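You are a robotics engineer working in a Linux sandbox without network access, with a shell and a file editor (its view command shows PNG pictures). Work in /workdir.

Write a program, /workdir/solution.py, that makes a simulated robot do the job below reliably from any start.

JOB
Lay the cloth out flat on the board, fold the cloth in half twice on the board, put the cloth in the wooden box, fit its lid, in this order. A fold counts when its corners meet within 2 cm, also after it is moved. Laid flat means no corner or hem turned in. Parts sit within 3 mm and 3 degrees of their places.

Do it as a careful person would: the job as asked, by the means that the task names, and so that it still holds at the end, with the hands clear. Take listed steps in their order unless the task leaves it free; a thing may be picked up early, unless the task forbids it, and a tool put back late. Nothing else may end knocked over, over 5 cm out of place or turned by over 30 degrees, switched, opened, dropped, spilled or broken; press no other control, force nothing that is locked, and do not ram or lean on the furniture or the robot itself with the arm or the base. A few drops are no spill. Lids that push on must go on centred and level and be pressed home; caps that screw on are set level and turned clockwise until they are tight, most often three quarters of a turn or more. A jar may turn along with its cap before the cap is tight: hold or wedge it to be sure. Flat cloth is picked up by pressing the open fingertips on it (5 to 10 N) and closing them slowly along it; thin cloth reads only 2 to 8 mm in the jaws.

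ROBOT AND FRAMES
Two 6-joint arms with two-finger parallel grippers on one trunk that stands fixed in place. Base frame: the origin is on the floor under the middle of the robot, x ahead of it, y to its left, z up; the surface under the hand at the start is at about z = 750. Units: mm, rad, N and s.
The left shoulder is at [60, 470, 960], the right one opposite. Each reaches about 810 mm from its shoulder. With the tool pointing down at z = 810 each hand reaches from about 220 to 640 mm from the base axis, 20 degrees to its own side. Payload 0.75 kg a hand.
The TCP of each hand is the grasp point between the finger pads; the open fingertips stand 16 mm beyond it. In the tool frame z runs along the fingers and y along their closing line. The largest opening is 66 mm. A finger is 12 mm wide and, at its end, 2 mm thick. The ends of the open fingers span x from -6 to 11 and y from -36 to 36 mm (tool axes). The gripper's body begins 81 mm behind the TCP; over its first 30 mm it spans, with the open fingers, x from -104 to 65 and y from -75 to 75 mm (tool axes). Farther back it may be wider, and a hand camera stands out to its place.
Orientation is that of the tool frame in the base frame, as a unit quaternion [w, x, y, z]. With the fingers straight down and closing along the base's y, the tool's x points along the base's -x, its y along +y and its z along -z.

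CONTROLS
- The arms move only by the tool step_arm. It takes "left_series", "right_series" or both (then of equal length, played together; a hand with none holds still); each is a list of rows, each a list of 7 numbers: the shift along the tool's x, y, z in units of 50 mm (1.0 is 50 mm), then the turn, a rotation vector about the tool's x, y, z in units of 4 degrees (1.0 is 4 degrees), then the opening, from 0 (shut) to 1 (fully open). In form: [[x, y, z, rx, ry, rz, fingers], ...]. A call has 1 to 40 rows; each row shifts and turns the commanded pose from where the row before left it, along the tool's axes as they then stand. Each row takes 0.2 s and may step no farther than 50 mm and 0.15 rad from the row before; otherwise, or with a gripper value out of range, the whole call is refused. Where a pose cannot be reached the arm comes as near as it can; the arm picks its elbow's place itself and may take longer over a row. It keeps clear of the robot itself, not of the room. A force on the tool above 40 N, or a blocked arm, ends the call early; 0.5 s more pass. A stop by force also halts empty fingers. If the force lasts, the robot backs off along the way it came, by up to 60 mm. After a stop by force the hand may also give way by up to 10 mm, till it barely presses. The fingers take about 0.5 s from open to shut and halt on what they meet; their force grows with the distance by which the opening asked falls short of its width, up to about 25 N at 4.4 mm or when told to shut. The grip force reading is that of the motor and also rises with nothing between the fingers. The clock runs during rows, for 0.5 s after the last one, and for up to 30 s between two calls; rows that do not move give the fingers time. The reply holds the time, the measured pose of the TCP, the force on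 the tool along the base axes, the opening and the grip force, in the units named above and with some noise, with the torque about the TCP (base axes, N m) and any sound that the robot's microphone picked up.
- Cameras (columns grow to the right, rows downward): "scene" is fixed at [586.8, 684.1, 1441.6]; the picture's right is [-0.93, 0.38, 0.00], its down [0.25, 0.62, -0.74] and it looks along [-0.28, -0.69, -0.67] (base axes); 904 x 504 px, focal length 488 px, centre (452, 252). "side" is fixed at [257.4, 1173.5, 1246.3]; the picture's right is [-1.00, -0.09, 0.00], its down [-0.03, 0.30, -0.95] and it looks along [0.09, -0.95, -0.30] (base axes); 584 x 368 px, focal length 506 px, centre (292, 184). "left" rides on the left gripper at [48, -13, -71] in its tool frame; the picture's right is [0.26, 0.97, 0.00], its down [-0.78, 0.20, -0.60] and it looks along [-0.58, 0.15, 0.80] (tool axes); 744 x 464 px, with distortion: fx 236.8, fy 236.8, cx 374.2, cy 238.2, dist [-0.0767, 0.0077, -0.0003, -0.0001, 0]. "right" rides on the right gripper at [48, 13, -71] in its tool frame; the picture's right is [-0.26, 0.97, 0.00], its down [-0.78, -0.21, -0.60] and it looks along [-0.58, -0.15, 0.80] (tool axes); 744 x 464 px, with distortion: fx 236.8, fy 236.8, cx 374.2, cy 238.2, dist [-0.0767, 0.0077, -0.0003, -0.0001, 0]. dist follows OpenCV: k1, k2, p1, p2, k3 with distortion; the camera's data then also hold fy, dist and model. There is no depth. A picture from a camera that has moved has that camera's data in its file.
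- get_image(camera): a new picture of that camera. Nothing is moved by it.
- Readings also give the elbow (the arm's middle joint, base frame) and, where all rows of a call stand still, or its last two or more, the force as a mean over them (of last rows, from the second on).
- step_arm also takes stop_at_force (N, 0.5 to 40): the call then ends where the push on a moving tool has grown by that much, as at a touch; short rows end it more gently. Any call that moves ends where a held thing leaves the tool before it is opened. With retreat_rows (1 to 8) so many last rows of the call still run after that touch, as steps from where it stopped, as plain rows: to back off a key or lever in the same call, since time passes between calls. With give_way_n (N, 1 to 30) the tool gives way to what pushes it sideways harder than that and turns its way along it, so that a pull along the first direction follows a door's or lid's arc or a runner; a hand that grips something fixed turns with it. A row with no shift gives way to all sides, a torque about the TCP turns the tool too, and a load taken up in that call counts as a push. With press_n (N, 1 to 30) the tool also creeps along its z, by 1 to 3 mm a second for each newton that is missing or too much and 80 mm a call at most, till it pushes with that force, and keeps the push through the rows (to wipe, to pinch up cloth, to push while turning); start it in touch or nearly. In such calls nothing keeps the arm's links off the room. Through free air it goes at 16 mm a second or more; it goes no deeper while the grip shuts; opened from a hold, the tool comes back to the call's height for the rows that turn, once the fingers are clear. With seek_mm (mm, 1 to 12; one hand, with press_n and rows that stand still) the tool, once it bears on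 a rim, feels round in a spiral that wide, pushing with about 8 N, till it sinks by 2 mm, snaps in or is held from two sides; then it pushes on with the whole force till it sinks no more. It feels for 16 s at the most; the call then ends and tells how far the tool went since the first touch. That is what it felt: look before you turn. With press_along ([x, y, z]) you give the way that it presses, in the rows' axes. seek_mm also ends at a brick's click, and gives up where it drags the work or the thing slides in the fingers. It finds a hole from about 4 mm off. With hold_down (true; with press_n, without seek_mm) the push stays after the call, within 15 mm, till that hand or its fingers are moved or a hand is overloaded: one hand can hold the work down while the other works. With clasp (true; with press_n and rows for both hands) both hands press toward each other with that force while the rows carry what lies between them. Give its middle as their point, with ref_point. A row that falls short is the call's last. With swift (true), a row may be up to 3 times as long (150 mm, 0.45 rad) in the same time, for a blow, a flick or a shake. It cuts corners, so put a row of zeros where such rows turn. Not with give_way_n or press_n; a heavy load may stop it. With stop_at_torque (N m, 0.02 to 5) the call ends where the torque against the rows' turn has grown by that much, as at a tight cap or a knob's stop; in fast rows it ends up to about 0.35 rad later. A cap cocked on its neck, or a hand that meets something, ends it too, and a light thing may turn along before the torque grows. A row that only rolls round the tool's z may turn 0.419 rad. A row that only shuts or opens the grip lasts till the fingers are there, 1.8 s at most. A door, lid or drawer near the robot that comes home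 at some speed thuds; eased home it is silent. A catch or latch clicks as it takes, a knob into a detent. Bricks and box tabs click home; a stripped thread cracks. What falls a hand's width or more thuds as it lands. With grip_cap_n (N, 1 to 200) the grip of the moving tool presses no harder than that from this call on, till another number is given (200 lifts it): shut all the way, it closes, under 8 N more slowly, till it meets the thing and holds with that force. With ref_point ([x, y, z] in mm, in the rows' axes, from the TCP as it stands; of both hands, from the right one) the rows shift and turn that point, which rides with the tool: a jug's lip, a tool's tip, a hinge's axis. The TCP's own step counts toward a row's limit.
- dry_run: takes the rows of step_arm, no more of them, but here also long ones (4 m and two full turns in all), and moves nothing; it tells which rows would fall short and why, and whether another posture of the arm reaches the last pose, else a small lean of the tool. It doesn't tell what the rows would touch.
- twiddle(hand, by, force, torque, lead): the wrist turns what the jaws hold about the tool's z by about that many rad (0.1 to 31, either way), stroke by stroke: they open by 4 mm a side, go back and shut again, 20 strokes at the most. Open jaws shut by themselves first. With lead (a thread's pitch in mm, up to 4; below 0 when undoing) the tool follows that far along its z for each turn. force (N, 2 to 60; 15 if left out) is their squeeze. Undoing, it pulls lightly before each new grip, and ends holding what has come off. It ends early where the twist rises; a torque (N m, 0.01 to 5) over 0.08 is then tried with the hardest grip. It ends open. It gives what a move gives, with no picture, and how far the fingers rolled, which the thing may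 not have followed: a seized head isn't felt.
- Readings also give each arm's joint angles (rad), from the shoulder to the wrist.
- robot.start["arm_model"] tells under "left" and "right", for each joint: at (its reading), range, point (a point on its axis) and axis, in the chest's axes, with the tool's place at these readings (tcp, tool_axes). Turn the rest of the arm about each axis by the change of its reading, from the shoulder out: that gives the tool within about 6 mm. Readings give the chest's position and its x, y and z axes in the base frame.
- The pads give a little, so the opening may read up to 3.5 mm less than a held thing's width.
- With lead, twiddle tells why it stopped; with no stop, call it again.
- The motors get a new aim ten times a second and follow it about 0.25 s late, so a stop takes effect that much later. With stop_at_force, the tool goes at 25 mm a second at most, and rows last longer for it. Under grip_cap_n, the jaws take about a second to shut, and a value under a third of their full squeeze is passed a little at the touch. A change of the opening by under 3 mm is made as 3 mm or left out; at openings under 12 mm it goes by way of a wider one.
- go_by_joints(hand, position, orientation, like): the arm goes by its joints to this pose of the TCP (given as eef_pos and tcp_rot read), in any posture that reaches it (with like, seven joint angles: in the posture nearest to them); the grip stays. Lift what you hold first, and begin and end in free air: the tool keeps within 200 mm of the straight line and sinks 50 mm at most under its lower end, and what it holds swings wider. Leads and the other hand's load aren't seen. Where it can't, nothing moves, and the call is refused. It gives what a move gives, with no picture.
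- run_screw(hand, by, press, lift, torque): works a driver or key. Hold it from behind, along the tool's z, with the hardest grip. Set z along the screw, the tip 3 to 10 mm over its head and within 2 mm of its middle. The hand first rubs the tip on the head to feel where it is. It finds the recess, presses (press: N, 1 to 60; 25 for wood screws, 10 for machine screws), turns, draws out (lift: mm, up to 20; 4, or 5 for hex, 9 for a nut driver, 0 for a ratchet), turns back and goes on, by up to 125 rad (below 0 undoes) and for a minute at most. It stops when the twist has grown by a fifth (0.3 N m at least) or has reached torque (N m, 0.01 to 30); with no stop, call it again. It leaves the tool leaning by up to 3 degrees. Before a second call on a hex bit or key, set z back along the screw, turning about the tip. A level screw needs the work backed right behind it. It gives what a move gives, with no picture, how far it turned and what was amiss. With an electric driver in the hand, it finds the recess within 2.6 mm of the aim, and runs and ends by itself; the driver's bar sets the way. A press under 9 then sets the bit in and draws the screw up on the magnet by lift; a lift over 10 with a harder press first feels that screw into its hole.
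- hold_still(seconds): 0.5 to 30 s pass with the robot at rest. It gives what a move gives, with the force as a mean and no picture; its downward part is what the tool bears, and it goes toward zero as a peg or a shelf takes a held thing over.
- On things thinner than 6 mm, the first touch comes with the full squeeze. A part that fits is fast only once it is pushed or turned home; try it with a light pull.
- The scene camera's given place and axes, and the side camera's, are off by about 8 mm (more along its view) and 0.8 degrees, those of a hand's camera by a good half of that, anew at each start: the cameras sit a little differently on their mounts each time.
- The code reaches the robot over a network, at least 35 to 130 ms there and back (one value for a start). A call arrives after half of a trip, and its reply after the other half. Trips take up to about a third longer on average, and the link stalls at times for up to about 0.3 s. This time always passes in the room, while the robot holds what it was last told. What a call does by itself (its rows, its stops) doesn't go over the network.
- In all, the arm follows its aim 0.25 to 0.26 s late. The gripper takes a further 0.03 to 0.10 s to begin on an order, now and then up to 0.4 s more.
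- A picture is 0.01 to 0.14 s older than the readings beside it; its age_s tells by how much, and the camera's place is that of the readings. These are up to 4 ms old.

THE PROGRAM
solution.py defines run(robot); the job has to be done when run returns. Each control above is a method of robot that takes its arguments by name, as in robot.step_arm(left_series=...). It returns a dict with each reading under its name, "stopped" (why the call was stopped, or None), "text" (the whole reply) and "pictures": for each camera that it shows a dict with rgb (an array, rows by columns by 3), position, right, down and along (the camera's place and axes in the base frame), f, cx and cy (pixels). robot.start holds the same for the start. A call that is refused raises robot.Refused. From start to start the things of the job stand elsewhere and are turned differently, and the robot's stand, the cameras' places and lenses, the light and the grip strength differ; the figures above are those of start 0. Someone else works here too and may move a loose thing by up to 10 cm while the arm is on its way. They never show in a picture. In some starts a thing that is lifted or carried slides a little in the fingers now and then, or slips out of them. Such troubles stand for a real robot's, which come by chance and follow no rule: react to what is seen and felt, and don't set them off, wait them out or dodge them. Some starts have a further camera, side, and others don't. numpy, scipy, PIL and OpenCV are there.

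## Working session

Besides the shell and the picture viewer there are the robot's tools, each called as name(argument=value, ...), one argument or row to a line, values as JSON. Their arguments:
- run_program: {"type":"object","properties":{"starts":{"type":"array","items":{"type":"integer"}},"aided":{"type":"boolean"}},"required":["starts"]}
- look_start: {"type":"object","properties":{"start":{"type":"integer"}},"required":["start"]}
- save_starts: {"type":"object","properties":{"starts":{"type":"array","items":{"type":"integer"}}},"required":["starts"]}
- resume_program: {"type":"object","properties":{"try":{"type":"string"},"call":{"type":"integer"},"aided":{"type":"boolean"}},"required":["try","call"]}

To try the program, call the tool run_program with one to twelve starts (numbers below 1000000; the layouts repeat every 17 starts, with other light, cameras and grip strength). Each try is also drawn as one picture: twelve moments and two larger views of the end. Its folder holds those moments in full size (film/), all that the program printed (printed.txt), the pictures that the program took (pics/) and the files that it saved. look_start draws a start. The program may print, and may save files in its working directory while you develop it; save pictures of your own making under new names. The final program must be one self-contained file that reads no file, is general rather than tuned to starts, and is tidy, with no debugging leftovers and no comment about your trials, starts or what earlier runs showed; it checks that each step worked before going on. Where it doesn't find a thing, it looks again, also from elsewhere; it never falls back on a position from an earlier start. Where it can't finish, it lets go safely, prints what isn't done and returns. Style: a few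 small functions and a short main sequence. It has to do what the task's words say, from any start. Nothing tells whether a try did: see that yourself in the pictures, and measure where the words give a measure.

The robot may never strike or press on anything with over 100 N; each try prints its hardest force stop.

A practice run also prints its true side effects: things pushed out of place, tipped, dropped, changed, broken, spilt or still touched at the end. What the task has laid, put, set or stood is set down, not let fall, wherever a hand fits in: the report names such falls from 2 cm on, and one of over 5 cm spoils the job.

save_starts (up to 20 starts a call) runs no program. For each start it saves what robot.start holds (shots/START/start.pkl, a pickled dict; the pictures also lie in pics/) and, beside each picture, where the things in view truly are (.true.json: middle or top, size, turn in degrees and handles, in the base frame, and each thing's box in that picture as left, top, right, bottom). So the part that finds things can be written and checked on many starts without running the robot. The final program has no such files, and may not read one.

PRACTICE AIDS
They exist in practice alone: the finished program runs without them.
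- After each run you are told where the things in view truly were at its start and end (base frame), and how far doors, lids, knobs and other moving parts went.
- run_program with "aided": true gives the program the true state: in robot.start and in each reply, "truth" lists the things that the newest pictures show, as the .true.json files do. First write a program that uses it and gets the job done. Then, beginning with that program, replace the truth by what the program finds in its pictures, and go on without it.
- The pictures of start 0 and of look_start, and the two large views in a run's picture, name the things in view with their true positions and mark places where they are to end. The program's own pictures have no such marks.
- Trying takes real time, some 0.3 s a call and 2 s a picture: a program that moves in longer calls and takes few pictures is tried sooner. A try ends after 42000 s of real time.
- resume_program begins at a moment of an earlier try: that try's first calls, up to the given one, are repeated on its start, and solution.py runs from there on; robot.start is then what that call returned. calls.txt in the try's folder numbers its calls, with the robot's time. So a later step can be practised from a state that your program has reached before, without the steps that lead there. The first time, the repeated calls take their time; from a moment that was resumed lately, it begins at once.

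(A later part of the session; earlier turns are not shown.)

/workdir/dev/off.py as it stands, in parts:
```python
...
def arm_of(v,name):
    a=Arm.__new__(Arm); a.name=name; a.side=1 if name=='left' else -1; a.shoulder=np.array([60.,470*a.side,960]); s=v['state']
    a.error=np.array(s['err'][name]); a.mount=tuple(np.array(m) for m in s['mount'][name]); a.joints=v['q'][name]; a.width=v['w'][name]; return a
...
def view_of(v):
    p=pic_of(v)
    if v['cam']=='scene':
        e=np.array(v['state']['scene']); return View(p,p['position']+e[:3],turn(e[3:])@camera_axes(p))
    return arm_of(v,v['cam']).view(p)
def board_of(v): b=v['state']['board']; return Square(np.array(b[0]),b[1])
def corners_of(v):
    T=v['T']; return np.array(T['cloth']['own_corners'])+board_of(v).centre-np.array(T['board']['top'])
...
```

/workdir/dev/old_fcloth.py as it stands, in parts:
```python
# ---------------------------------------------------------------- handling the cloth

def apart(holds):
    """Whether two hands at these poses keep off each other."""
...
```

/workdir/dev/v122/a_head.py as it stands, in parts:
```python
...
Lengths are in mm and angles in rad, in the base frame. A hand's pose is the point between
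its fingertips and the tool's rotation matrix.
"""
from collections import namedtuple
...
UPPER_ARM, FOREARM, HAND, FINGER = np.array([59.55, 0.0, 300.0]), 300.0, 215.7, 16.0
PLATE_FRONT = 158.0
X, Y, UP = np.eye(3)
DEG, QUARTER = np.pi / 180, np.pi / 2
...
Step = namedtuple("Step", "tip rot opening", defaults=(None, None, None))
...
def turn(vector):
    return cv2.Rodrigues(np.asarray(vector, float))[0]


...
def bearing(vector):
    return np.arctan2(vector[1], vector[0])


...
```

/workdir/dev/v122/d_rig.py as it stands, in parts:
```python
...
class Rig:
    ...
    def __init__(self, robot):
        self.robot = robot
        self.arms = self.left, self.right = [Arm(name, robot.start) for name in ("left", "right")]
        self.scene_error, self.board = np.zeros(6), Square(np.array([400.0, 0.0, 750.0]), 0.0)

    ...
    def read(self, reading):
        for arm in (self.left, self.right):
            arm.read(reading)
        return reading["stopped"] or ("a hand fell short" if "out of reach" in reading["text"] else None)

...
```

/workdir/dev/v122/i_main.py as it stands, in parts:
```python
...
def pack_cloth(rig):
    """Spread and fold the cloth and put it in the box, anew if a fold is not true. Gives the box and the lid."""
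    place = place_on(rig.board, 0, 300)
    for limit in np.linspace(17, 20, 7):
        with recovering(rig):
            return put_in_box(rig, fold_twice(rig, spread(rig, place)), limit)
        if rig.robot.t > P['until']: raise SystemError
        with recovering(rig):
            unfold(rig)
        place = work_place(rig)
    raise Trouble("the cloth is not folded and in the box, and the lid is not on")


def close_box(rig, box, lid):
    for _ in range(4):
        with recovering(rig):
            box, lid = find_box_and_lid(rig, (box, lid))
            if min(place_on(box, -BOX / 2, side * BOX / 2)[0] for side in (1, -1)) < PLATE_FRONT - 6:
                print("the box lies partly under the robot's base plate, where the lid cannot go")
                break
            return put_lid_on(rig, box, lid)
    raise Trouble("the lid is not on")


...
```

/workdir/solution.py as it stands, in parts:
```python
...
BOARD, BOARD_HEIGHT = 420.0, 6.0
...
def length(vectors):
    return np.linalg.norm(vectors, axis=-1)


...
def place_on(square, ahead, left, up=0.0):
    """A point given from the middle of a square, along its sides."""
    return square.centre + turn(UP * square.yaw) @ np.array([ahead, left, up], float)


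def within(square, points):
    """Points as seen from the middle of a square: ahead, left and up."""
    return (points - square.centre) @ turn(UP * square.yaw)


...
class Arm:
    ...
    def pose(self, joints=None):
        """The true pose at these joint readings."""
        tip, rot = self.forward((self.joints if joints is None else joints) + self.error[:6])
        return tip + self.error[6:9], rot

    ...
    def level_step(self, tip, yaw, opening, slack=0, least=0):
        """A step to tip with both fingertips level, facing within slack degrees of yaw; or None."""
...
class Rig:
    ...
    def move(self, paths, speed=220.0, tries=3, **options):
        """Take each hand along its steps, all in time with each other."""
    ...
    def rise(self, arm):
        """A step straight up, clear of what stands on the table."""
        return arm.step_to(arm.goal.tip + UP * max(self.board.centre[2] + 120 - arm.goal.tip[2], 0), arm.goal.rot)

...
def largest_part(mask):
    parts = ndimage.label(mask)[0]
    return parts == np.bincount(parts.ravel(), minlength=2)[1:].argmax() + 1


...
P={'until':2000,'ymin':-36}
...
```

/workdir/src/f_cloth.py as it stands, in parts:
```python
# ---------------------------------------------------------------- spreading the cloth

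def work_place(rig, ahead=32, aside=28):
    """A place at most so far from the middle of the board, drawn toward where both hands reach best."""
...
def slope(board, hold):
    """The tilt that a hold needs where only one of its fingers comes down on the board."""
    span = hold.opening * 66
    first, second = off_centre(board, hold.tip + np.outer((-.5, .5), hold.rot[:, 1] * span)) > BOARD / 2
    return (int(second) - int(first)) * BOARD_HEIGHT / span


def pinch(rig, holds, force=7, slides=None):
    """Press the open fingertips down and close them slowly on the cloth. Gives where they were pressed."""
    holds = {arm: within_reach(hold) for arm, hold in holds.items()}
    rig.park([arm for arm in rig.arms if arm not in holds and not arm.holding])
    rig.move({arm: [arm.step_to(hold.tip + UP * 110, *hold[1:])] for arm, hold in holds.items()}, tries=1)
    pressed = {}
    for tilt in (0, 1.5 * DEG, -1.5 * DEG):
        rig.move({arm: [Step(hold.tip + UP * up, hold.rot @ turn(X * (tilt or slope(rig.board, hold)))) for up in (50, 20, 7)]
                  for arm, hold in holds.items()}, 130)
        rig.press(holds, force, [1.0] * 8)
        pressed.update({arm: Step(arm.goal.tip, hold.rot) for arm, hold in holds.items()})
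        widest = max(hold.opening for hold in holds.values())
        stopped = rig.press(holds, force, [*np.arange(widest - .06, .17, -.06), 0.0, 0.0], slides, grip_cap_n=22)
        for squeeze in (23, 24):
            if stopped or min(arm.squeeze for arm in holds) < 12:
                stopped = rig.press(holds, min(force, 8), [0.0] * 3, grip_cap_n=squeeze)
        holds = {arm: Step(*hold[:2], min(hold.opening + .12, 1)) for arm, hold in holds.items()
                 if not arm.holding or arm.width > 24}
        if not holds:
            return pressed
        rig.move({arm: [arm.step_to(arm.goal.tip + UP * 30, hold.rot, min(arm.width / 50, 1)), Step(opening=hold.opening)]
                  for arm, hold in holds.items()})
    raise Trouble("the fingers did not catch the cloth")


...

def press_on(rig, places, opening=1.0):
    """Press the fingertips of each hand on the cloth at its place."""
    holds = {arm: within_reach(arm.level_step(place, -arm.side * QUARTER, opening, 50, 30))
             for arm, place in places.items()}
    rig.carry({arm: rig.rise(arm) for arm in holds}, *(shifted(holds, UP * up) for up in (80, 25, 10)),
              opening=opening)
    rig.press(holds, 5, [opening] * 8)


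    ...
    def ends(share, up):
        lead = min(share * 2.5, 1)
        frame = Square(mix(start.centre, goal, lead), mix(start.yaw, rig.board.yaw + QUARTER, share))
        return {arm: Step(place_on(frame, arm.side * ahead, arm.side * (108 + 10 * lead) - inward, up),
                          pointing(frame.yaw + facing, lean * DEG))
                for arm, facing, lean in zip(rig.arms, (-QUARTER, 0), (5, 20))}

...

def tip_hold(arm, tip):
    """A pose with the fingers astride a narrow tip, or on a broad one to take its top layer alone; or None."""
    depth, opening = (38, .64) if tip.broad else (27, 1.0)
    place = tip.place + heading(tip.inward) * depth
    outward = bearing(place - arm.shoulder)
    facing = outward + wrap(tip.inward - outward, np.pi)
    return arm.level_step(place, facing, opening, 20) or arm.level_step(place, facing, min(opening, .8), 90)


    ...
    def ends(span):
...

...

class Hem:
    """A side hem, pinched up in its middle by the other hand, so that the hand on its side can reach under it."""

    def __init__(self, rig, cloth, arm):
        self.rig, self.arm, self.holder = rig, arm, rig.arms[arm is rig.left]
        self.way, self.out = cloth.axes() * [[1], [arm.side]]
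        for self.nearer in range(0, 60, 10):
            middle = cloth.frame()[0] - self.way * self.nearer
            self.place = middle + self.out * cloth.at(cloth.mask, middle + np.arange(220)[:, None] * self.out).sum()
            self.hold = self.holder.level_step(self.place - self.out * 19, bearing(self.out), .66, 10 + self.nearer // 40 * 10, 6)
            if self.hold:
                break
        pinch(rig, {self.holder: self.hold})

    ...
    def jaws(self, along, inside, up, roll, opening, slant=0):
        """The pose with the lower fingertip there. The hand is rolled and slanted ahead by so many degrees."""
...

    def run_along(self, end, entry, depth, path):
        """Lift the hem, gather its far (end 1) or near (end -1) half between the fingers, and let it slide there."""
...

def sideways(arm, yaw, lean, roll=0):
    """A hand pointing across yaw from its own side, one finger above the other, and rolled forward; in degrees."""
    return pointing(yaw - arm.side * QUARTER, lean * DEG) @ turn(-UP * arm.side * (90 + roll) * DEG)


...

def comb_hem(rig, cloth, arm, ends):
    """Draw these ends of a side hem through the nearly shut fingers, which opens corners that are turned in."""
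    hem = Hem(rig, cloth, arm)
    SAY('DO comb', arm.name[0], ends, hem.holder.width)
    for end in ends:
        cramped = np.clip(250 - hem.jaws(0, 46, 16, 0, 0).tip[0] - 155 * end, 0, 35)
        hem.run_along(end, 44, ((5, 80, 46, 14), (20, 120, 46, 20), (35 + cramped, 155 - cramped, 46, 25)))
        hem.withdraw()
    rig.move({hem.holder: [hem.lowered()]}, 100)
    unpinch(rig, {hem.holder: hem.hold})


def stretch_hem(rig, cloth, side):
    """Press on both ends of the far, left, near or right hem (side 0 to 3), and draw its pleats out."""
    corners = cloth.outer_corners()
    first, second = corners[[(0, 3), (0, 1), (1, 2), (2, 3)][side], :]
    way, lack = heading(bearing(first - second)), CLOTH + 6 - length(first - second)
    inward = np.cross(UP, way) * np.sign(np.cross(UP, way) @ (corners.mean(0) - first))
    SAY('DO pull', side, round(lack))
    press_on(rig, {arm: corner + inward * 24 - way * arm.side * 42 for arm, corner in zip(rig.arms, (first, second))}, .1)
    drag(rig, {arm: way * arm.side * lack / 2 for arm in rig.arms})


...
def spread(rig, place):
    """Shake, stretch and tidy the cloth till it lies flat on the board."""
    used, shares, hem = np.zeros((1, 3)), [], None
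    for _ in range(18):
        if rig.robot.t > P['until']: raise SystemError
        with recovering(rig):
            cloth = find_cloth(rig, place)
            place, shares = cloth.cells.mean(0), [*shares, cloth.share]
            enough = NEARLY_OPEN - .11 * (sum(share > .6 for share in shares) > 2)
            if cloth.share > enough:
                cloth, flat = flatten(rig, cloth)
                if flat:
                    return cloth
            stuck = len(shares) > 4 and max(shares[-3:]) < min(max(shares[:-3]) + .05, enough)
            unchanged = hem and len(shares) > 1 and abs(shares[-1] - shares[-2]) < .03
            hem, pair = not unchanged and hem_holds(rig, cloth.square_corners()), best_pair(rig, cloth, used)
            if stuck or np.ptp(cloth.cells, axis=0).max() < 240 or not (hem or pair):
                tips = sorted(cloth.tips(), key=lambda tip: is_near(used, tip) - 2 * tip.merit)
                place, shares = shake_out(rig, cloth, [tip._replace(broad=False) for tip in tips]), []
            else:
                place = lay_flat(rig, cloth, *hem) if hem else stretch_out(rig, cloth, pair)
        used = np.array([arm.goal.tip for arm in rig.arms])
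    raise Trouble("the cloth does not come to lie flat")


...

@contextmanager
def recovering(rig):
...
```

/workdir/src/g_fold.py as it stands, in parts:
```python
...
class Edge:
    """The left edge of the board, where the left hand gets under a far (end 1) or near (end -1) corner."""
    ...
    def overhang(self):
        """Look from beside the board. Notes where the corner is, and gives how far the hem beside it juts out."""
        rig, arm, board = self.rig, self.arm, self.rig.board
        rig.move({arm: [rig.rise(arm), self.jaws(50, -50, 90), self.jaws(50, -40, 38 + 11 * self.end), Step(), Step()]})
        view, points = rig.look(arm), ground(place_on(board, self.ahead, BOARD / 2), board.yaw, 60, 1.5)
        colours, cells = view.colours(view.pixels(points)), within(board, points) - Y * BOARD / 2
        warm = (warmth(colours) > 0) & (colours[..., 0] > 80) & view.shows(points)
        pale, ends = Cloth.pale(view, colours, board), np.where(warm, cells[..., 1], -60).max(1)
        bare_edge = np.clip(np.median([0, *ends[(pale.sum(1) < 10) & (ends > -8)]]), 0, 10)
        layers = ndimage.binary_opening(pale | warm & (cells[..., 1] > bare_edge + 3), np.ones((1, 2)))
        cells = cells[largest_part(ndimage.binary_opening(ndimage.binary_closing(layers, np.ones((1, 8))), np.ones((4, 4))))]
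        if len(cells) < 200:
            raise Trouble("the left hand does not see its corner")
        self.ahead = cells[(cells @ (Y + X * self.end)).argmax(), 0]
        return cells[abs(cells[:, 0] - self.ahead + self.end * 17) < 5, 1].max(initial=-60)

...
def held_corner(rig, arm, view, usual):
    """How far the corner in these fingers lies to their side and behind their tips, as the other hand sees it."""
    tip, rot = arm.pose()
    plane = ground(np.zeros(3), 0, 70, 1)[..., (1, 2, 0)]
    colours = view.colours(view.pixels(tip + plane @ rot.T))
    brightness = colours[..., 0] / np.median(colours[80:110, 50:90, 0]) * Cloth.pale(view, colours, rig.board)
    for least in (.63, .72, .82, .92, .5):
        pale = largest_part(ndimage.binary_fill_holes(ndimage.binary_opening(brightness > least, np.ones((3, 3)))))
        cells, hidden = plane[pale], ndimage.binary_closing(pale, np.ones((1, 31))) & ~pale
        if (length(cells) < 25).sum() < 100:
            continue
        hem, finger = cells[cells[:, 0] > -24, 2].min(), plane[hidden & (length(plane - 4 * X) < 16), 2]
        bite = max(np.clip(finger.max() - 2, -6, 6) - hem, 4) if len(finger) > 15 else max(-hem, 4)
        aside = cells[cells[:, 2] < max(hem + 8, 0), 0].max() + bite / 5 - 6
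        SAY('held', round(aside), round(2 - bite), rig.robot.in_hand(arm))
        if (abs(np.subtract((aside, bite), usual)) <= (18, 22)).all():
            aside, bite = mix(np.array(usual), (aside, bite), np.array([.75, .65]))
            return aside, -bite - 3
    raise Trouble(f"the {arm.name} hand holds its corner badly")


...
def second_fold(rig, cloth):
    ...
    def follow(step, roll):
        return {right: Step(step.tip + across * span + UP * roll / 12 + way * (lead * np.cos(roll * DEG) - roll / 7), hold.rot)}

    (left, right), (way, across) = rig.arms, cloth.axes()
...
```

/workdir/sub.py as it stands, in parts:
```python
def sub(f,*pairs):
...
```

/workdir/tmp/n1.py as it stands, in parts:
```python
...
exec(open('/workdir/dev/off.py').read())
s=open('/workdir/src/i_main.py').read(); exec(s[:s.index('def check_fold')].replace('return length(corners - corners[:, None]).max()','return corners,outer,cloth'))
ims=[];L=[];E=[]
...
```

View /workdir/tmp/a.png

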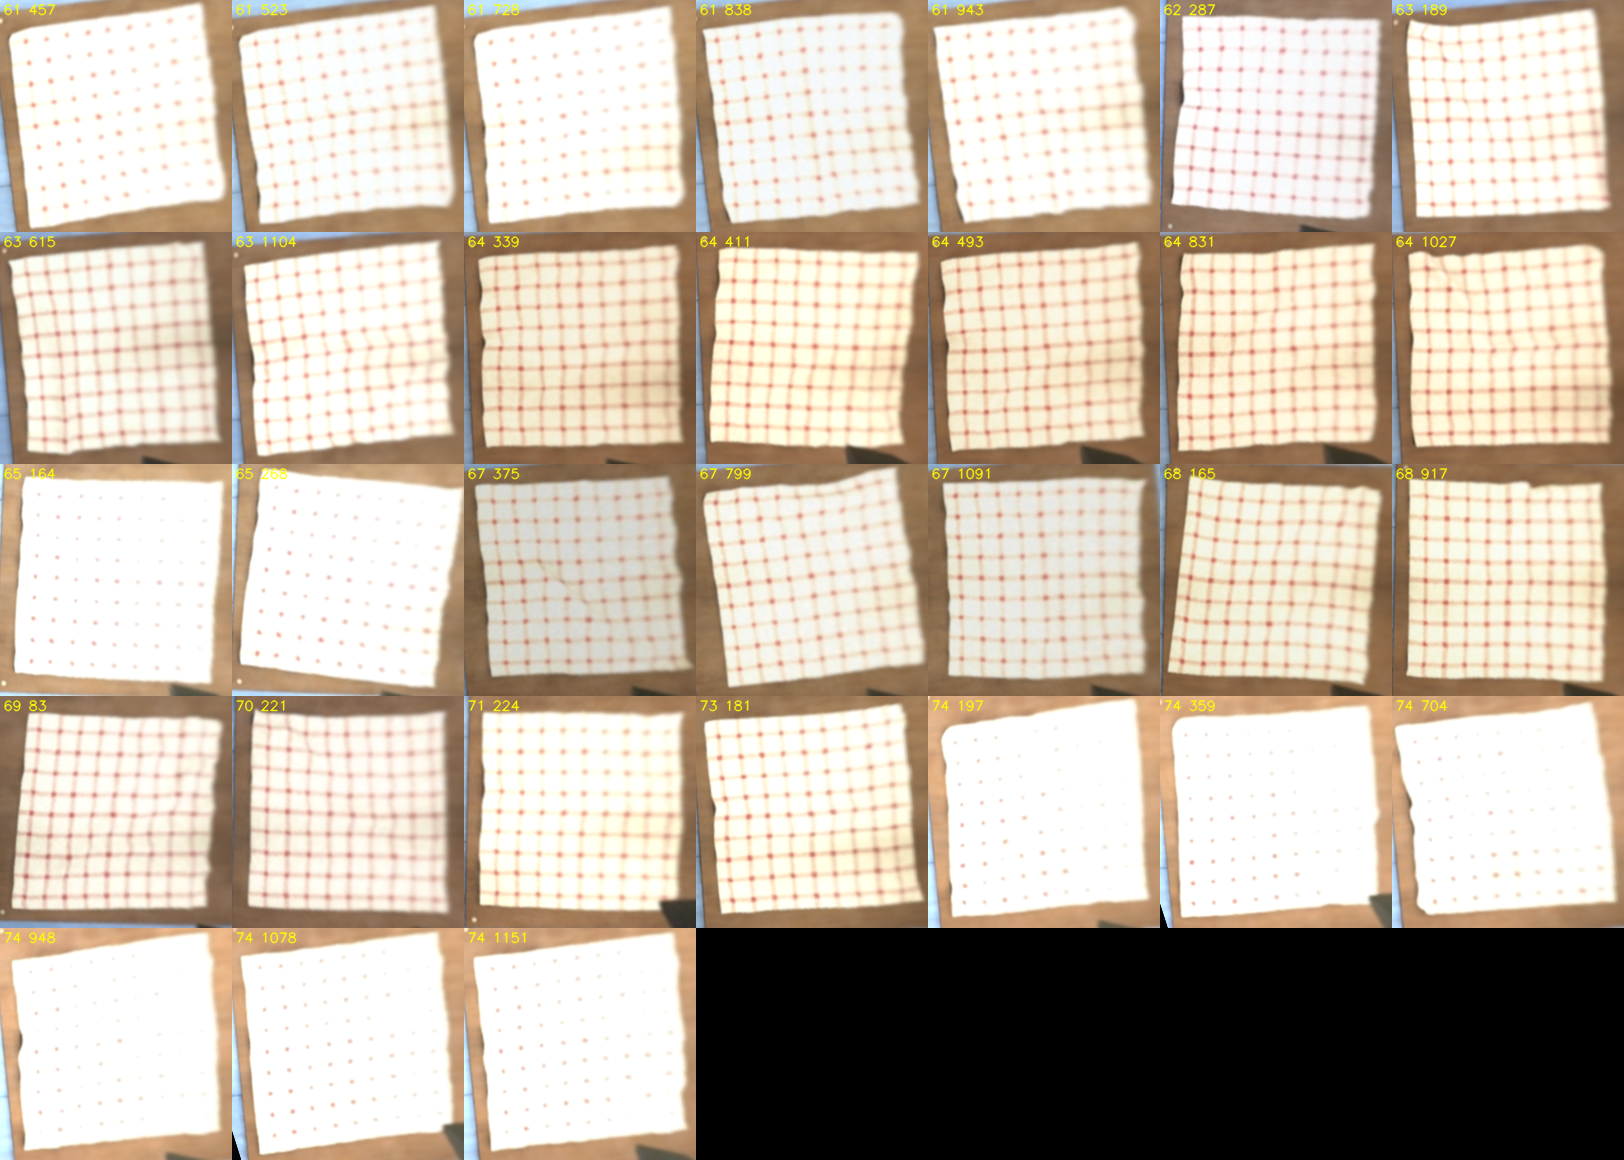

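```bash
cd /workdir && python - <<'E'
from sub import sub
sub('src/g_fold.py',"(.63, .72, .82, .92, .5)","(.63, .72, .82, .5)")
sub('src/f_cloth.py',"hem.run_along(end, 44,","hem.run_along(end, 10, 44,")
sub('src/a_head.py',"PLATE_FRONT = 158.0\n","PLATE_FRONT, PATIENCE_S = 158.0, 5400\n")
sub('src/d_rig.py',"        self.robot = robot\n","        self.robot, self.time = robot, 0.0\n",
"        for arm in (self.left, self.right):\n            arm.read(reading)\n","        self.time = reading[\"time_s\"]\n        for arm in self.arms:\n            arm.read(reading)\n")
sub('src/i_main.py',"np.linspace(17, 20, 7)","np.linspace(17, 20, 9)",
"        if rig.robot.t > P['until']: raise SystemError\n","        if rig.robot.t > P['until']: raise SystemError\n        if rig.time > PATIENCE_S:\n            break\n")
E
python tmp/z4.py 2>&1 | grep -E 'UNRE|one|two|three|Err|comb |rot |cu |centre| s[0-2] |File' | grep -v 'DO ' | head; cat fin.py; ./fin.py; wc solution.py; python -m pyflakes solution.py; awk 'length>120{print FILENAME": "FNR": "length}' solution.py; grep -nE 'SAY|rig\.robot\.|P\[' solution.py; sed -n '/^# -* seeing/,$p' /dev/null; cat src/c_view.py; sed -n '103,200p' src/d_rig.py; sed -n '76,200p' src/e_sight.py; cat src/h_box.py
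```

```text
#!/usr/bin/env python3
"""build the final solution.py from src (dev lines stripped)"""
import glob,re,os,py_compile
os.chdir('/workdir')
s=''.join(open(f).read() for f in sorted(glob.glob('src/*.py')))
s=''.join(l for l in s.splitlines(True) if not re.search(r'SAY\(|SystemError|rig\.robot\.(both|say|inspect|t|corners|nearest|in_hand|offsets)\b',l))
open('solution.py','w').write(s); py_compile.compile('solution.py',doraise=True); print(len(s.splitlines()),'lines'); os.system('date')
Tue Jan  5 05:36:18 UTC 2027
1577 lines
 1577 10255 79275 solution.py
solution.py: 692: 126
solution.py: 705: 122
solution.py: 936: 130
solution.py: 1002: 122
solution.py: 1144: 125
solution.py: 1292: 128
1108:    except (Trouble, ValueError, rig.robot.Refused) as trouble:
1110:        with suppress(Trouble, rig.robot.Refused):
# ---------------------------------------------------------------- pictures

def camera_axes(picture):
    axes = np.column_stack([picture[key] for key in ("right", "down", "along")])
    return Rotation.from_matrix(axes).as_matrix()


def developed(picture):
    return dict(picture, smooth=cv2.GaussianBlur(picture["rgb"].astype(np.float32), (0, 0), .7) + 4)


def warmth(colours):
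    """Clearly positive on wood and on the board, clearly negative on the blue table."""
    return np.log(colours[..., 0] / colours[..., 2])


class View:
    """A picture with the place, axes and lens of its camera."""

    def __init__(self, picture, place, axes, lens_error=(0, 0, 0), fingers=-np.outer(UP, [1, 1, 1])):
        self.image, self.place, self.axes, self.fingers = picture["smooth"], place, axes, fingers
        self.focal = np.array([picture["f"], picture.get("fy", picture["f"])]) * (1 + lens_error[0])
        self.middle = np.array([picture["cx"], picture["cy"]]) - .5 + lens_error[1:]
        self.distortion = np.array(picture.get("dist", np.zeros(5)), float)

    def pixels(self, points):
        seen = (points - self.place) @ self.axes
        x, y = np.moveaxis(seen[..., :2] / np.maximum(seen[..., 2:], 1.0), -1, 0)
        k1, k2, p1, p2, k3 = self.distortion
        r2 = np.minimum(x * x + y * y, 9)
        scale = 1 + r2 * (k1 + r2 * (k2 + r2 * k3)) + 2 * (p1 * y + p2 * x) * (r2 < 9)
        return np.stack([x * scale + p2 * r2, y * scale + p1 * r2], -1) * self.focal + self.middle

    def colours(self, pixels):
        """Colours at a 2-D array of pixels; black outside the picture."""
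        pixels = np.clip(pixels, -9, 4000).astype(np.float32)
        return cv2.remap(self.image, pixels, None, cv2.INTER_LINEAR, borderValue=(4, 4, 4))

    def shows(self, points):
        """Whether points are in the picture, and before the open fingers or between them."""
        pixels = self.pixels(points)
        inside = (pixels > 2) & (pixels < np.array(self.image.shape[1::-1]) - 3)
        free = (points - self.place) @ self.fingers > 0
        return inside.all(-1) & (free[..., 0] | free[..., 1:].all(-1))


def slab_outline(square, size, height, eye):
    """Points on the outline of a square slab as seen from eye, and the outline's direction there."""
    points, ways = [], []
    for out in (heading(square.yaw + k * QUARTER) for k in range(4)):
        middle, way = square.centre + out * size / 2, np.cross(UP, out)
        middle = middle - UP * height * ((eye - middle) @ out > 0)
        points += [middle + way * size * share for share in np.linspace(-.46, .46, 24)]
        ways += [way] * 24
    return np.array(points), np.array(ways)


def find_edges(view, points, ways, reach):
    """Where brown first gives way to blue across an expected outline: found, pixels, normals."""
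    pixels = view.pixels(points)
    along = view.pixels(points + ways) - pixels
    normals = along[:, ::-1] * [-1, 1] / (length(along)[:, None] + 1e-9)
    offsets = np.arange(-reach - 3, reach + 3.1, .5)
    colours = view.colours(pixels[:, None] + offsets[:, None] * normals[:, None])
    warm, tint = warmth(colours), colours[..., 0] - colours[..., 2]
    crossing = (warm[:, :-12] > .3) & (warm[:, 12:] < -.17)
    crossing &= np.arange(crossing.shape[1]) < crossing.argmax(1)[:, None] + 12
    fall = (tint[:, 4:-8] - tint[:, 8:-4]) * crossing
    first = fall.argmax(1)
    profile = np.take_along_axis(tint, first[:, None] + np.arange(13), 1)
    brown = np.clip((profile - profile[:, -1:]) / (profile[:, :1] - profile[:, -1:] + 1e-6), 0, 1)
    shift = offsets[first] + (brown.sum(1) - .5) / 2
    return fall.max(1) > 3, pixels + shift[:, None] * normals, normals


def fit_outlines(model, size, reaches, extra=lambda: ()):
    """Fit the size unknowns of model, which gives (view, points, ways) for each picture.

    The unknowns are in units of their expected spread. Gives them and the edge points that agree.
    """
    def misses(x):
        return np.concatenate([((view.pixels(points) - pixels) * normals).sum(1)[found]
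                               for (view, points, _), (found, pixels, normals) in zip(model(x), edges)])

    def cost(x):
        miss = misses(x) * 8 / reach
        return np.r_[np.sign(miss) * np.sqrt(np.log1p(miss ** 2)), extra(), x]

    x = np.zeros(size)
    for reach in reaches:
        edges = [find_edges(*outline, reach) for outline in model(x)]
        x = least_squares(cost, x, max_nfev=12).x
    return x, int((abs(misses(x)) < 1.5).sum())


def ground(centre, yaw, half, pitch):
    """A level grid of points; its first index runs along yaw and its second to the left of that."""
    line = np.arange(-half, half + 1, pitch, dtype=float)
    return centre + line[:, None, None] * heading(yaw) + line[:, None] * heading(yaw + QUARTER)


def find_square(view, around, half, size, allowed=lambda points: True):
    """The square of this size that is most brown within and most blue around, and its score."""
    best, inner = (-np.inf, None), int(size / 5) | 1
    for yaw in np.arange(0, 90, 3) * DEG:
        points = ground(around, yaw, half, 5)
        colours = view.colours(view.pixels(points))
        brown = (warmth(colours) > .3) & (colours[..., 0] > 1.12 * colours[..., 1]) & allowed(points)
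        blue = (warmth(colours) < -.17).astype(float)
        rim = [ndimage.uniform_filter(blue, n) * n * n for n in (inner + 6, inner)]
        score = ndimage.uniform_filter(brown - blue, inner) + .5 * (rim[0] - rim[1]) / (12 * inner + 36)
        if score.max() > best[0]:
            best = score.max(), Square(points.reshape(-1, 3)[score.argmax()], yaw)
    return best


def fingertip_pixels(views, expected):
    """The inner end of each open finger: the peak of what stays colourless in all these pictures."""
    colour = np.mean([np.ptp(view.image, axis=2) for view in views], 0)
    parts = ndimage.label(colour < .45 * np.median(colour[:150]))[0]
    across = (expected[1] - expected[0]) / length(expected[1] - expected[0])
    found = []
    for (column, row), inward in zip(expected.astype(int) - 45, (across, -across)):
        window = parts[row:row + 90, column:column + 90]
        finger = np.argwhere(window == np.bincount(window.ravel(), minlength=2)[1:].argmax() + 1)[:, ::-1]
        if not len(finger):
            return None
        found.append(finger[(finger @ (across[::-1] * [1, -1] + .7 * inward)).argmax()] + (column, row))
    return np.array(found)


    def park(self, arms):
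        """Take these hands out of the way, each to its own side."""
        if arms:
            self.move({arm: [self.rise(arm), arm.step_to(arm.shoulder + [300, 60 * arm.side, 70], pointing(0))]
                       for arm in arms})

    def grip(self, arms, opening):
        self.move({arm: [Step(opening=opening)] for arm in arms})


def spot_board(rig):
    """The rough place of the board, from the scene camera or else from the hands' cameras."""
    for arm in (None, None, rig.right, rig.left):
        score, rough = find_square(rig.look(arm) if arm else rig.scene(), rig.board.centre - UP * 4, 950, BOARD)
        if score > .7:
            return Square(rough.centre, wrap(rough.yaw + 20 * DEG, QUARTER) - 20 * DEG)
        rig.park(rig.arms)
    raise Trouble("the board is not in view")


def calibrate(rig, rough):
    """Fit the board's place, and the errors of the arms and cameras, to its edges seen from many sides."""
    if any(length(rough.centre - arm.shoulder) > 900 for arm in rig.arms):
        raise Trouble("only one hand reaches the board")
    scene = rig.picture("scene")
    shots = []
    for ahead, out, up, yaw, lean in ((-60, 230, 260, 30, -10), (-90, 190, 150, -10, -5), (0, 330, 230, 85, 5),
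                                      (90, 270, 190, 130, 5), (40, 200, 290, 80, -5)):
        rig.move({arm: [arm.step_to(place_on(rough, ahead, out * arm.side, up),
                                    pointing(rough.yaw - yaw * DEG * arm.side, lean * DEG), 1.0), Step(), Step()]
                  for arm in rig.arms})
        shots += [(arm, rig.picture(arm.name), arm.joints) for arm in rig.arms]

    def finger_ends(arm):
        picture, joints = next(shot[1:] for shot in shots if shot[0] is arm)
        tip, rot = arm.pose(joints)
        return arm.view(picture, joints).pixels(tip + np.array([[8, -33.4, 0], [8, 33.4, 0]]) @ rot.T)

    def finger_misses():
        return 2 * np.ravel([finger_ends(arm) - seen for arm, seen in ends.items() if seen is not None])

    def model(x):
        rig.board = Square(rough.centre + x[:3] * 25, rough.yaw + x[3] * 3 * DEG)
        rig.scene_error = x[4:10] * np.repeat([10, .8 * DEG], 3)
        for arm, error in zip(rig.arms, x[10:].reshape(len(rig.arms), -1)):
            arm.error = error * Arm.SPREAD
        views = [rig.scene(scene)] + [arm.view(picture, joints) for arm, picture, joints in shots]
        return [(view, *slab_outline(rig.board, BOARD, BOARD_HEIGHT, view.place)) for view in views]

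    ends = {arm: fingertip_pixels([arm.view(*shot[1:]) for shot in shots if shot[0] is arm], finger_ends(arm))
            for arm in rig.arms}
    x, agreeing = fit_outlines(model, 10 + len(Arm.SPREAD) * len(rig.arms), (45, 25, 10, 4), finger_misses)
    model(x)
    if agreeing < 25 * len(shots):
        raise Trouble("the cameras do not agree on the board")



    def tips(self):
        """The tips of the outline, likeliest first. The cloth's own corners are sharp, low and far out."""
        def around(layer, radius):
            disc = length(ground(np.zeros(3), 0, radius, self.PITCH)) < radius
            return cv2.filter2D(layer.astype(float), -1, disc / disc.sum())

        blunt = np.where(self.mask, around(self.mask, 30), 1)
        odds = 6.7 - 26 * blunt - 6 * around(self.raised, 36) + length(self.points - self.cells.mean(0)) / 65
        peaks = (odds == ndimage.maximum_filter(odds, 25)) & (blunt < .45) & self.roomy
        tips = [Corner(place, bearing(self.cells[length(self.cells - place) < 45].mean(0) - place), chance, broad)
                for place, chance, broad in zip(self.points[peaks], expit(odds[peaks]), blunt[peaks] > .235)]
        return sorted(tips, key=lambda tip: -tip.merit)

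    def square_corners(self):
        """The places where the outline is most like a right angle, the best first."""
        line = np.arange(-21, 70, self.PITCH)
        wedge, found = np.float32(np.minimum.outer(line, line) > 0), []
        for yaw in np.arange(0, 360, 4) * DEG:
            points = ground(self.cells.mean(0), yaw, 300, self.PITCH)
            misfit = cv2.matchTemplate(np.float32(self.at(self.mask, points)), wedge, cv2.TM_SQDIFF) / wedge.size
            found += [Corner(points[i + 10:i + 12, j + 10:j + 12].mean((0, 1)), yaw + QUARTER / 2, 1 - misfit[i, j])
                      for i, j in np.argwhere((misfit == ndimage.minimum_filter(misfit, 31)) & (misfit < .07))]
        found.sort(key=lambda corner: -corner.merit)
        return [corner for k, corner in enumerate(found)
                if all(length(corner.place - better.place) > 50 for better in found[:k])]


def lookout(arm, centre, scale=1.0):
    """A pose from which this hand's camera sees the surroundings of centre, clear of the fingers."""
    for back, off in product(range(190, 600, 50), (90, 75, 60, 45)):
        yaw, lean = -arm.side * off * DEG, np.arctan2(back + 160, 440) - 22 * DEG
        tip = centre + (UP * 370 - heading(yaw) * back) * scale
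        rot = pointing(yaw, lean) @ turn(UP * arm.side * 10 * DEG)
        if arm.reaches(tip, rot):
            return Step(tip, rot, 1.0)
    raise Trouble(f"the {arm.name} hand cannot look at {np.round(centre)}")


def survey(rig, centre):
    """Lift the hands and take a picture of centre with each of them."""
    if any(arm.holding for arm in rig.arms):
        let_go(rig)
    rig.move({arm: [rig.rise(arm), lookout(arm, centre), Step()] for arm in rig.arms})
    return [rig.look(arm) for arm in rig.arms]


def find_cloth(rig, expected):
    """Look for the cloth where it is expected, then all along the table."""
    for centre in (expected, *(place_on(rig.board, 0, left) for left in (0, 360, -250))):
        for _ in range(2):
            cloth = Cloth(survey(rig, centre), centre, rig.board)
            if cloth.share < .07:
                break
            if cloth.whole:
                return cloth
            centre = cloth.cells.mean(0)
        else:
            return cloth
    raise Trouble("the cloth is not in view")


# ---------------------------------------------------------------- box and lid

def spot_wood(view, board):
    """The rough places of the box and of the lid, which is the one with a dark knob."""
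    def free(points):
        return np.all([off_centre(square, points) > size / 2 for square, size in zip(squares, (BOARD, BOX))], 0)

    def knob(square):
        red = view.colours(view.pixels(ground(square.centre + UP * 20, 0, 40, 2)))[..., 0]
        return ndimage.black_tophat(ndimage.uniform_filter(red, 5), 25)[10:-10, 10:-10].max() / np.median(red)

    squares = [board]
    for _ in range(2):
        squares.append(find_square(view, place_on(board, 40, -380, LID_HEIGHT - BOARD_HEIGHT), 380, BOX, free)[1])
    box, lid = sorted(squares[1:], key=knob)
    return Square(box.centre + UP * (BOX_HEIGHT - LID_HEIGHT), box.yaw), lid


def fit_slab(views, rough, height, spread, least):
    """The top of the box or the lid, fitted to at least so many points of its outline in these views."""
    def square(x):
        return Square(rough.centre + x[:3] * (spread, spread, 2), wrap(rough.yaw, QUARTER) + x[3] * 5 * DEG)

    x, agreeing = fit_outlines(lambda x: [(view, *slab_outline(square(x), BOX, height, view.place)) for view in views],
                               4, (45, 25, 10, 4))
    SAY('fit', x.round(1), agreeing, square(x).centre, round(square(x).yaw / DEG, 1))
    if agreeing < least:
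        raise Trouble("the box or its lid is not where it was seen")
    return square(x)


def look_down(rig, centre):
    """Pictures of centre from above, with the right hand turned three ways."""
    arm, views = rig.right, []
    for yaw in (60, 0, -60):
        rig.move({arm: [rig.rise(arm), arm.step_to(centre, pointing(yaw * DEG), 1.0, 230), Step()]})
        views.append(rig.look(arm))
    return views


def find_box_and_lid(rig, *known):
    """Measure both from nearby: where they were, or else where the scene camera or the hand's spots them."""
    def guesses():
        yield from known
        rig.park(rig.arms)
        yield spot_wood(rig.scene(), rig.board)
        for left in (-380, -480, -280):
            rig.move({rig.right: [rig.right.step_to(place_on(rig.board, 40, left), pointing(QUARTER), 1.0, 380)]})
            yield spot_wood(rig.look(rig.right), rig.board)

    rig.park([rig.left])
    for box, lid in guesses():
        try:
            return [fit_slab(look_down(rig, rough.centre), rough, height, 25, 105)
                    for rough, height in ((box, BOX_HEIGHT), (lid, LID_PLATE))]
        except Trouble as trouble:
            print(trouble)
    raise Trouble("the box and its lid are not in view")


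def draw_in(rig, cloth):
    """Slide the folded cloth wholly onto the board, beside the place on its edge where it will be picked up."""
    corner = place_on(rig.board, 410 - place_on(rig.board, 0, BOARD / 2)[0], BOARD / 2 - 22)
    press_on(rig, {rig.left: cloth.frame()[0]})
    drag(rig, {rig.left: corner - cloth.outer_corners()[0]})


def pick_up(rig, cloth):
    """Take all layers of the folded cloth at the board's edge, and hand them to the right hand by their corners."""
    (left, right), (way, across) = rig.arms, cloth.axes()
    rig.park([left])
    Edge(rig, cloth.outer_corners()[0], 1).take_layers(4, 26)
    rig.park([right])
    start = left.goal.tip
    rig.carry(*({left: Step(start - (way + across) * back + UP * up, sideways(left, rig.board.yaw, lean, roll))}
                for back, up, lean, roll in ((5, 50, 45, 150), (20, 120, 35, 140), (60, 235, 35, 120))), speed=100)
    rig.carry({left: Step(np.array([400, 20, start[2] + 235]), sideways(left, 0, 35, 90))}, speed=120)
    tip, rot = left.pose()
    for beside, inside in ((-2, 18), (-8, 24), (-14, 30)):
        jaws = [Step(tip + rot @ (aside, 0, inside), rot[:, ::-1] * -1, 1.0) for aside in (120, 75, beside)]
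        rig.move({right: jaws[:2]})
        rig.robot.both('before')
        rig.move({right: jaws[2:]}, 60)
        rig.robot.both('in')
        if shut_on_cloth(rig, right, 3, 4):
            rig.move({left: [Step(opening=.4), Step(), Step(tip - rot[:, 2] * 70, rot)]}, 80, grip_cap_n=200)
            return rig.park([left])
        rig.move({right: [Step(opening=1.0), jaws[1]]}, 80, grip_cap_n=200)
    raise Trouble("the right hand missed the corners")


def stow(rig, box):
    """Trail the folded cloth that hangs in the right hand into the box. Gives the box."""
    def held(across, up, yaw=42, lean=38, roll=90):
        rot = sideways(arm, box.yaw + yaw * DEG, lean, roll)
        return {arm: Step(place_on(box, across - 8 * (across > -50), across, up - BOX_DEPTH), rot)}

    arm = rig.right
    rig.carry(held(-55, 245), speed=150)
    seen = fit_slab([rig.look(arm), rig.scene()], box, BOX_HEIGHT, 25, 15)
    box = seen if length(seen.centre - box.centre) > 18 else box
    rig.carry(*(held(*point) for point in (
        (-58, 205), (-80, 186), (-54, 160), (-4, 103, 53, 45, 115),
        (26, 66, 70, 57, 142), (37, 52, 80, 58, 152), (35, 30, 80, 44, 158))), speed=80)
    let_slip(rig, {arm: arm.goal}, ((20, 10), (45, 35), (50, 80)))
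    return box


def settle(rig, box):
    """Look into the box, and draw the cloth to its middle if it leans on a wall. Gives it and the views."""
    for rest in (2, 1, 0):
        views = look_down(rig, box.centre)
        cloth = Cloth(views, box.centre, rig.board, 200)
        if cloth.share < .15 or off_centre(box, cloth.frame()[0]) > 60:
            raise Trouble("the cloth is not in the box")
        SAY('in box', round(cloth.share, 2), off_centre(box, cloth.cells).max().round(), cloth.sides().round(), rig.robot.offsets())
        if off_centre(box, cloth.cells).max() < 100 or not rest:
            return cloth, views
        press_on(rig, {rig.right: cloth.frame()[0] + Y * 20})
        drag(rig, {rig.right: (box.centre - cloth.frame()[0]) * (X + Y)})


def take_lid(rig, lid):
    """Grip the knob with the fingertips on the lid."""
    arm, outward = rig.right, bearing(lid.centre - rig.right.shoulder)
    hold = within_reach(arm.level_step(lid.centre, outward + wrap(lid.yaw + QUARTER / 2 - outward, QUARTER), 1.0, 40))
    rig.move({arm: [rig.rise(arm), *(arm.step_to(hold.tip + UP * up, hold.rot, 1.0) for up in (130, 60)), Step()]})
    if length(fit_slab([rig.look(arm)], lid, LID_PLATE, 25, 8).centre - lid.centre) > 7:
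        raise Trouble("the lid has moved")
    rig.carry({arm: Step(hold.tip + UP * 9, hold.rot)}, speed=100)
    grip_knob(rig)


def grip_knob(rig):
    rig.press({rig.right: rig.right.goal}, 3, [1.0] * 6 + [.8, .6, .5, .42, .34, 0.0, 0.0], grip_cap_n=200)
    if abs(rig.right.width - KNOB) > 4:
        raise Trouble("the fingers missed the knob")


def put_lid_on(rig, box, lid):
    """Set the lid on the box and press it home. If it does not seat, lay it back."""
    def too_high():
        SAY('lid at', arm.goal.tip - home[arm].tip, round(arm.goal.tip[2] - taken[arm].tip[2], 1))
        return arm.goal.tip[2] - home[arm].tip[2]

    arm = rig.right
    take_lid(rig, lid)
    taken = {arm: arm.goal}
    rig.carry(shifted(taken, UP * 90), speed=100)
    (tip, rot, _), swing = taken[arm], turn(UP * wrap(box.yaw - lid.yaw, QUARTER))
    home = {arm: Step(box.centre + UP * LID_PLATE + swing @ (tip - lid.centre), swing @ rot)}
    rig.carry(shifted(home, UP * 55), speed=120)
    rig.carry(shifted(home, UP * 14), speed=60)
    rig.press(home, 10, [0.0] * 12)
    if too_high() > 3.5:
        rig.press(home, 22, [0.0] * 5, seek_mm=6)
    for force in (8, 21, 3):
        rig.press(home, force, [1.0] * 9)
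    if abs(too_high()) > 3.5:
        grip_knob(rig)
        rig.carry(shifted(home, UP * 55), shifted(taken, UP * 90), shifted(taken, UP * 4), speed=100)
        raise Trouble("the lid did not go home")
python3.13: No module named pyflakes
```

```bash
cd /workdir && python - <<'E'
from sub import sub
sub('src/f_cloth.py',
'''# ---------------------------------------------------------------- spreading the cloth

def work_place''','''# ---------------------------------------------------------------- handling the cloth

def work_place''',
'''        rig.move({arm: [Step(hold.tip + UP * up, hold.rot @ turn(X * (tilt or slope(rig.board, hold)))) for up in (50, 20, 7)]
                  for arm, hold in holds.items()}, 130)''',
'''        rig.move({arm: [Step(hold.tip + UP * up, hold.rot @ turn(X * (tilt or slope(rig.board, hold))))
                        for up in (50, 20, 7)] for arm, hold in holds.items()}, 130)''',
'''min(arm.width / 50, 1)), Step(opening=hold.opening)]
                  for arm, hold in holds.items()})''',
'''min(arm.width / 50, 1)),
                        Step(opening=hold.opening)] for arm, hold in holds.items()})''',
'''            self.hold = self.holder.level_step(self.place - self.out * 19, bearing(self.out), .66, 10 + self.nearer // 40 * 10, 6)
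''','''            slack = 10 if self.nearer < 40 else 20
            self.hold = self.holder.level_step(self.place - self.out * 19, bearing(self.out), .66, slack, 6)
''',
'''    press_on(rig, {arm: corner + inward * 24 - way * arm.side * 42 for arm, corner in zip(rig.arms, (first, second))}, .1)
''','''    ends = {rig.left: first - way * 42, rig.right: second + way * 42}
    press_on(rig, {arm: end + inward * 24 for arm, end in ends.items()}, .1)
''',
'''def tip_hold(arm, tip):''','''# ---------------------------------------------------------------- opening the heap

def tip_hold(arm, tip):''',
'''class Hem:''','''# ---------------------------------------------------------------- laying the cloth flat

class Hem:''')
s=open('src/f_cloth.py').read()
i=s.index('@contextmanager'); rec=s[i:]; s=s[:i]
s=s.replace('def press_on(',rec+'def press_on(',1)
i=s.index('def sideways('); j=s.index('def comb_hem('); geo=s[i:j]; s=s[:i]+s[j:]
open('src/f_cloth.py','w').write(s); open('src/a_head.py','a').write(geo)
sub('src/g_fold.py',
'''        rig.move({arm: [rig.rise(arm), self.jaws(50, -50, 90), self.jaws(50, -40, 38 + 11 * self.end), Step(), Step()]})
''','''        beside = self.jaws(50, -40, 38 + 11 * self.end)
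        rig.move({arm: [rig.rise(arm), self.jaws(50, -50, 90), beside, Step(), Step()]})
''',
'''        return {right: Step(step.tip + across * span + UP * roll / 12 + way * (lead * np.cos(roll * DEG) - roll / 7), hold.rot)}
''','''        offset = across * span + UP * roll / 12 + way * (lead * np.cos(roll * DEG) - roll / 7)
        return {right: Step(step.tip + offset, hold.rot)}
''')
sub('src/i_main.py','def close_box(rig, box, lid):\n','def close_box(rig, box, lid):\n    """Measure the box and the lid anew, and put the lid on."""\n')
sub('src/a_head.py',"its fingertips and the tool's rotation matrix.\n","its fingertips and the tool's rotation matrix. A step without a pose holds the hand still.\n")
E
python tmp/z4.py 2>&1 | grep -E 'UNRE|one|two|three|Err|comb |rot |cu |centre| s[0-2] |File' | grep -v 'DO ' | head; ./fin.py; awk 'length>120{print FILENAME": "FNR": "length}' solution.py
cat > tmp/lint.py <<'E'
import ast,re,builtins,collections
s=open('/workdir/solution.py').read(); t=ast.parse(s)
W=collections.Counter(re.findall(r'[A-Za-z_]\w*',re.sub(r'""".*?"""','',s,flags=re.S)))
G=set(dir(builtins))
for n in ast.walk(t):
    if isinstance(n,(ast.FunctionDef,ast.ClassDef)):
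        G.add(n.name)
        if W[n.name]<2: print('unused def',n.name)
    if isinstance(n,ast.alias):
        G.add(n.asname or n.name)
        if W[n.asname or n.name]<2: print('unused import',n.name)
for n in t.body:
    if isinstance(n,ast.Assign):
        for m in ast.walk(n.targets[0]):
            if isinstance(m,ast.Name):
                G.add(m.id)
                if W[m.id]<2: print('unused const',m.id)
F=[n for n in t.body if isinstance(n,ast.FunctionDef)]+[m for n in t.body if isinstance(n,ast.ClassDef) for m in n.body if isinstance(m,ast.FunctionDef)]
for f in F:
    st={m.id for m in ast.walk(f) if isinstance(m,ast.Name) and isinstance(m.ctx,ast.Store)}|{m.arg for m in ast.walk(f) if isinstance(m,ast.arg)}|{m.name for m in ast.walk(f) if isinstance(m,ast.ExceptHandler) and m.name}
    ld={m.id for m in ast.walk(f) if isinstance(m,ast.Name) and isinstance(m.ctx,ast.Load)}
    if st-ld-{'_','self'}: print('unused in',f.name,st-ld-{'_','self'})
    if ld-st-G: print('undefined in',f.name,ld-st-G)
print(len(F),'functions; longest',sorted((f.end_lineno-f.lineno+1,f.name) for f in F)[-4:])
print([i+1 for i,m in enumerate(zip(*(s.split('\n')[k:] for k in range(3)))) if not any(m)])
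E
python tmp/lint.py; tail -32 solution.py
```

```text
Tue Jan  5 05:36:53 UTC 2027
1586 lines
solution.py: 1151: 125
unused def run
unused in carry_over {'step'}
149 functions; longest [(23, 'take'), (25, 'second_fold'), (29, 'move'), (35, 'calibrate')]
[]
    raise Trouble("the cloth is not folded and in the box, and the lid is not on")


def close_box(rig, box, lid):
    """Measure the box and the lid anew, and put the lid on."""
    for _ in range(4):
        with recovering(rig):
            box, lid = find_box_and_lid(rig, (box, lid))
            if min(place_on(box, -BOX / 2, side * BOX / 2)[0] for side in (1, -1)) < PLATE_FRONT - 6:
                print("the box lies partly under the robot's base plate, where the lid cannot go")
                break
            return put_lid_on(rig, box, lid)
    raise Trouble("the lid is not on")


def find_board(rig):
    for _ in range(2):
        with recovering(rig):
            return calibrate(rig, spot_board(rig))
    raise Trouble("the cloth, the box and the lid are left as they were")


def run(robot):
    rig = Rig(robot)
    try:
        find_board(rig)
        box, lid = pack_cloth(rig)
        close_box(rig, box, lid)
    except Trouble as trouble:
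        print("The job is not done:", trouble)
    with recovering(rig):
        rig.park(rig.arms)
```

```bash
cd /workdir && python - <<'E'
from sub import sub
sub('src/g_fold.py',
'''        cells = cells[largest_part(ndimage.binary_opening(ndimage.binary_closing(layers, np.ones((1, 8))), np.ones((4, 4))))]
''','''        joined = ndimage.binary_closing(layers, np.ones((1, 8)))
        cells = cells[largest_part(ndimage.binary_opening(joined, np.ones((4, 4))))]
''')
E
./fin.py && python tmp/lint.py && cat > tmp/e12.py <<'E'
exec(open('/workdir/dev/off.py').read())
exec(open('/workdir/solution.py').read())
O=pickle.load(open('tmp/edge.pkl','rb'))
class R: pass
E=[]
for v in O:
    board=board_of(v); arm=arm_of(v,'left'); C=within(board,corners_of(v)); t=within(board,arm.pose()[0]); end=1 if 'pick_up' in v['where'] else -1
    c=C[length(C-t-X*end*50).argmin()]
    rig=R(); rig.board=board; rig.left=arm; rig.move=rig.rise=lambda *a:0; rig.look=lambda a:view_of(v)
    e=Edge(rig,place_on(board,*c),end)
    try: o=e.overhang(); E.append((e.ahead-c[0],o-c[1]+BOARD/2))
    except Trouble: print('none',v['d'],v['n'],c)
E=np.array(E); print(np.percentile(E,[1,10,50,90,99],axis=0).T)
E
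python tmp/e12.py; mkdir -p dev/v123 && cp src/*.py solution.py dev/v123/
```

```text
1587 lines
unused def run
unused in carry_over {'step'}
149 functions; longest [(23, 'take'), (25, 'second_fold'), (29, 'move'), (35, 'calibrate')]
[]
[[-14.1  -7.5  -3.    3.    7.5]
 [-12.2  -3.1   2.8  11.1  27.2]]
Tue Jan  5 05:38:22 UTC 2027
```

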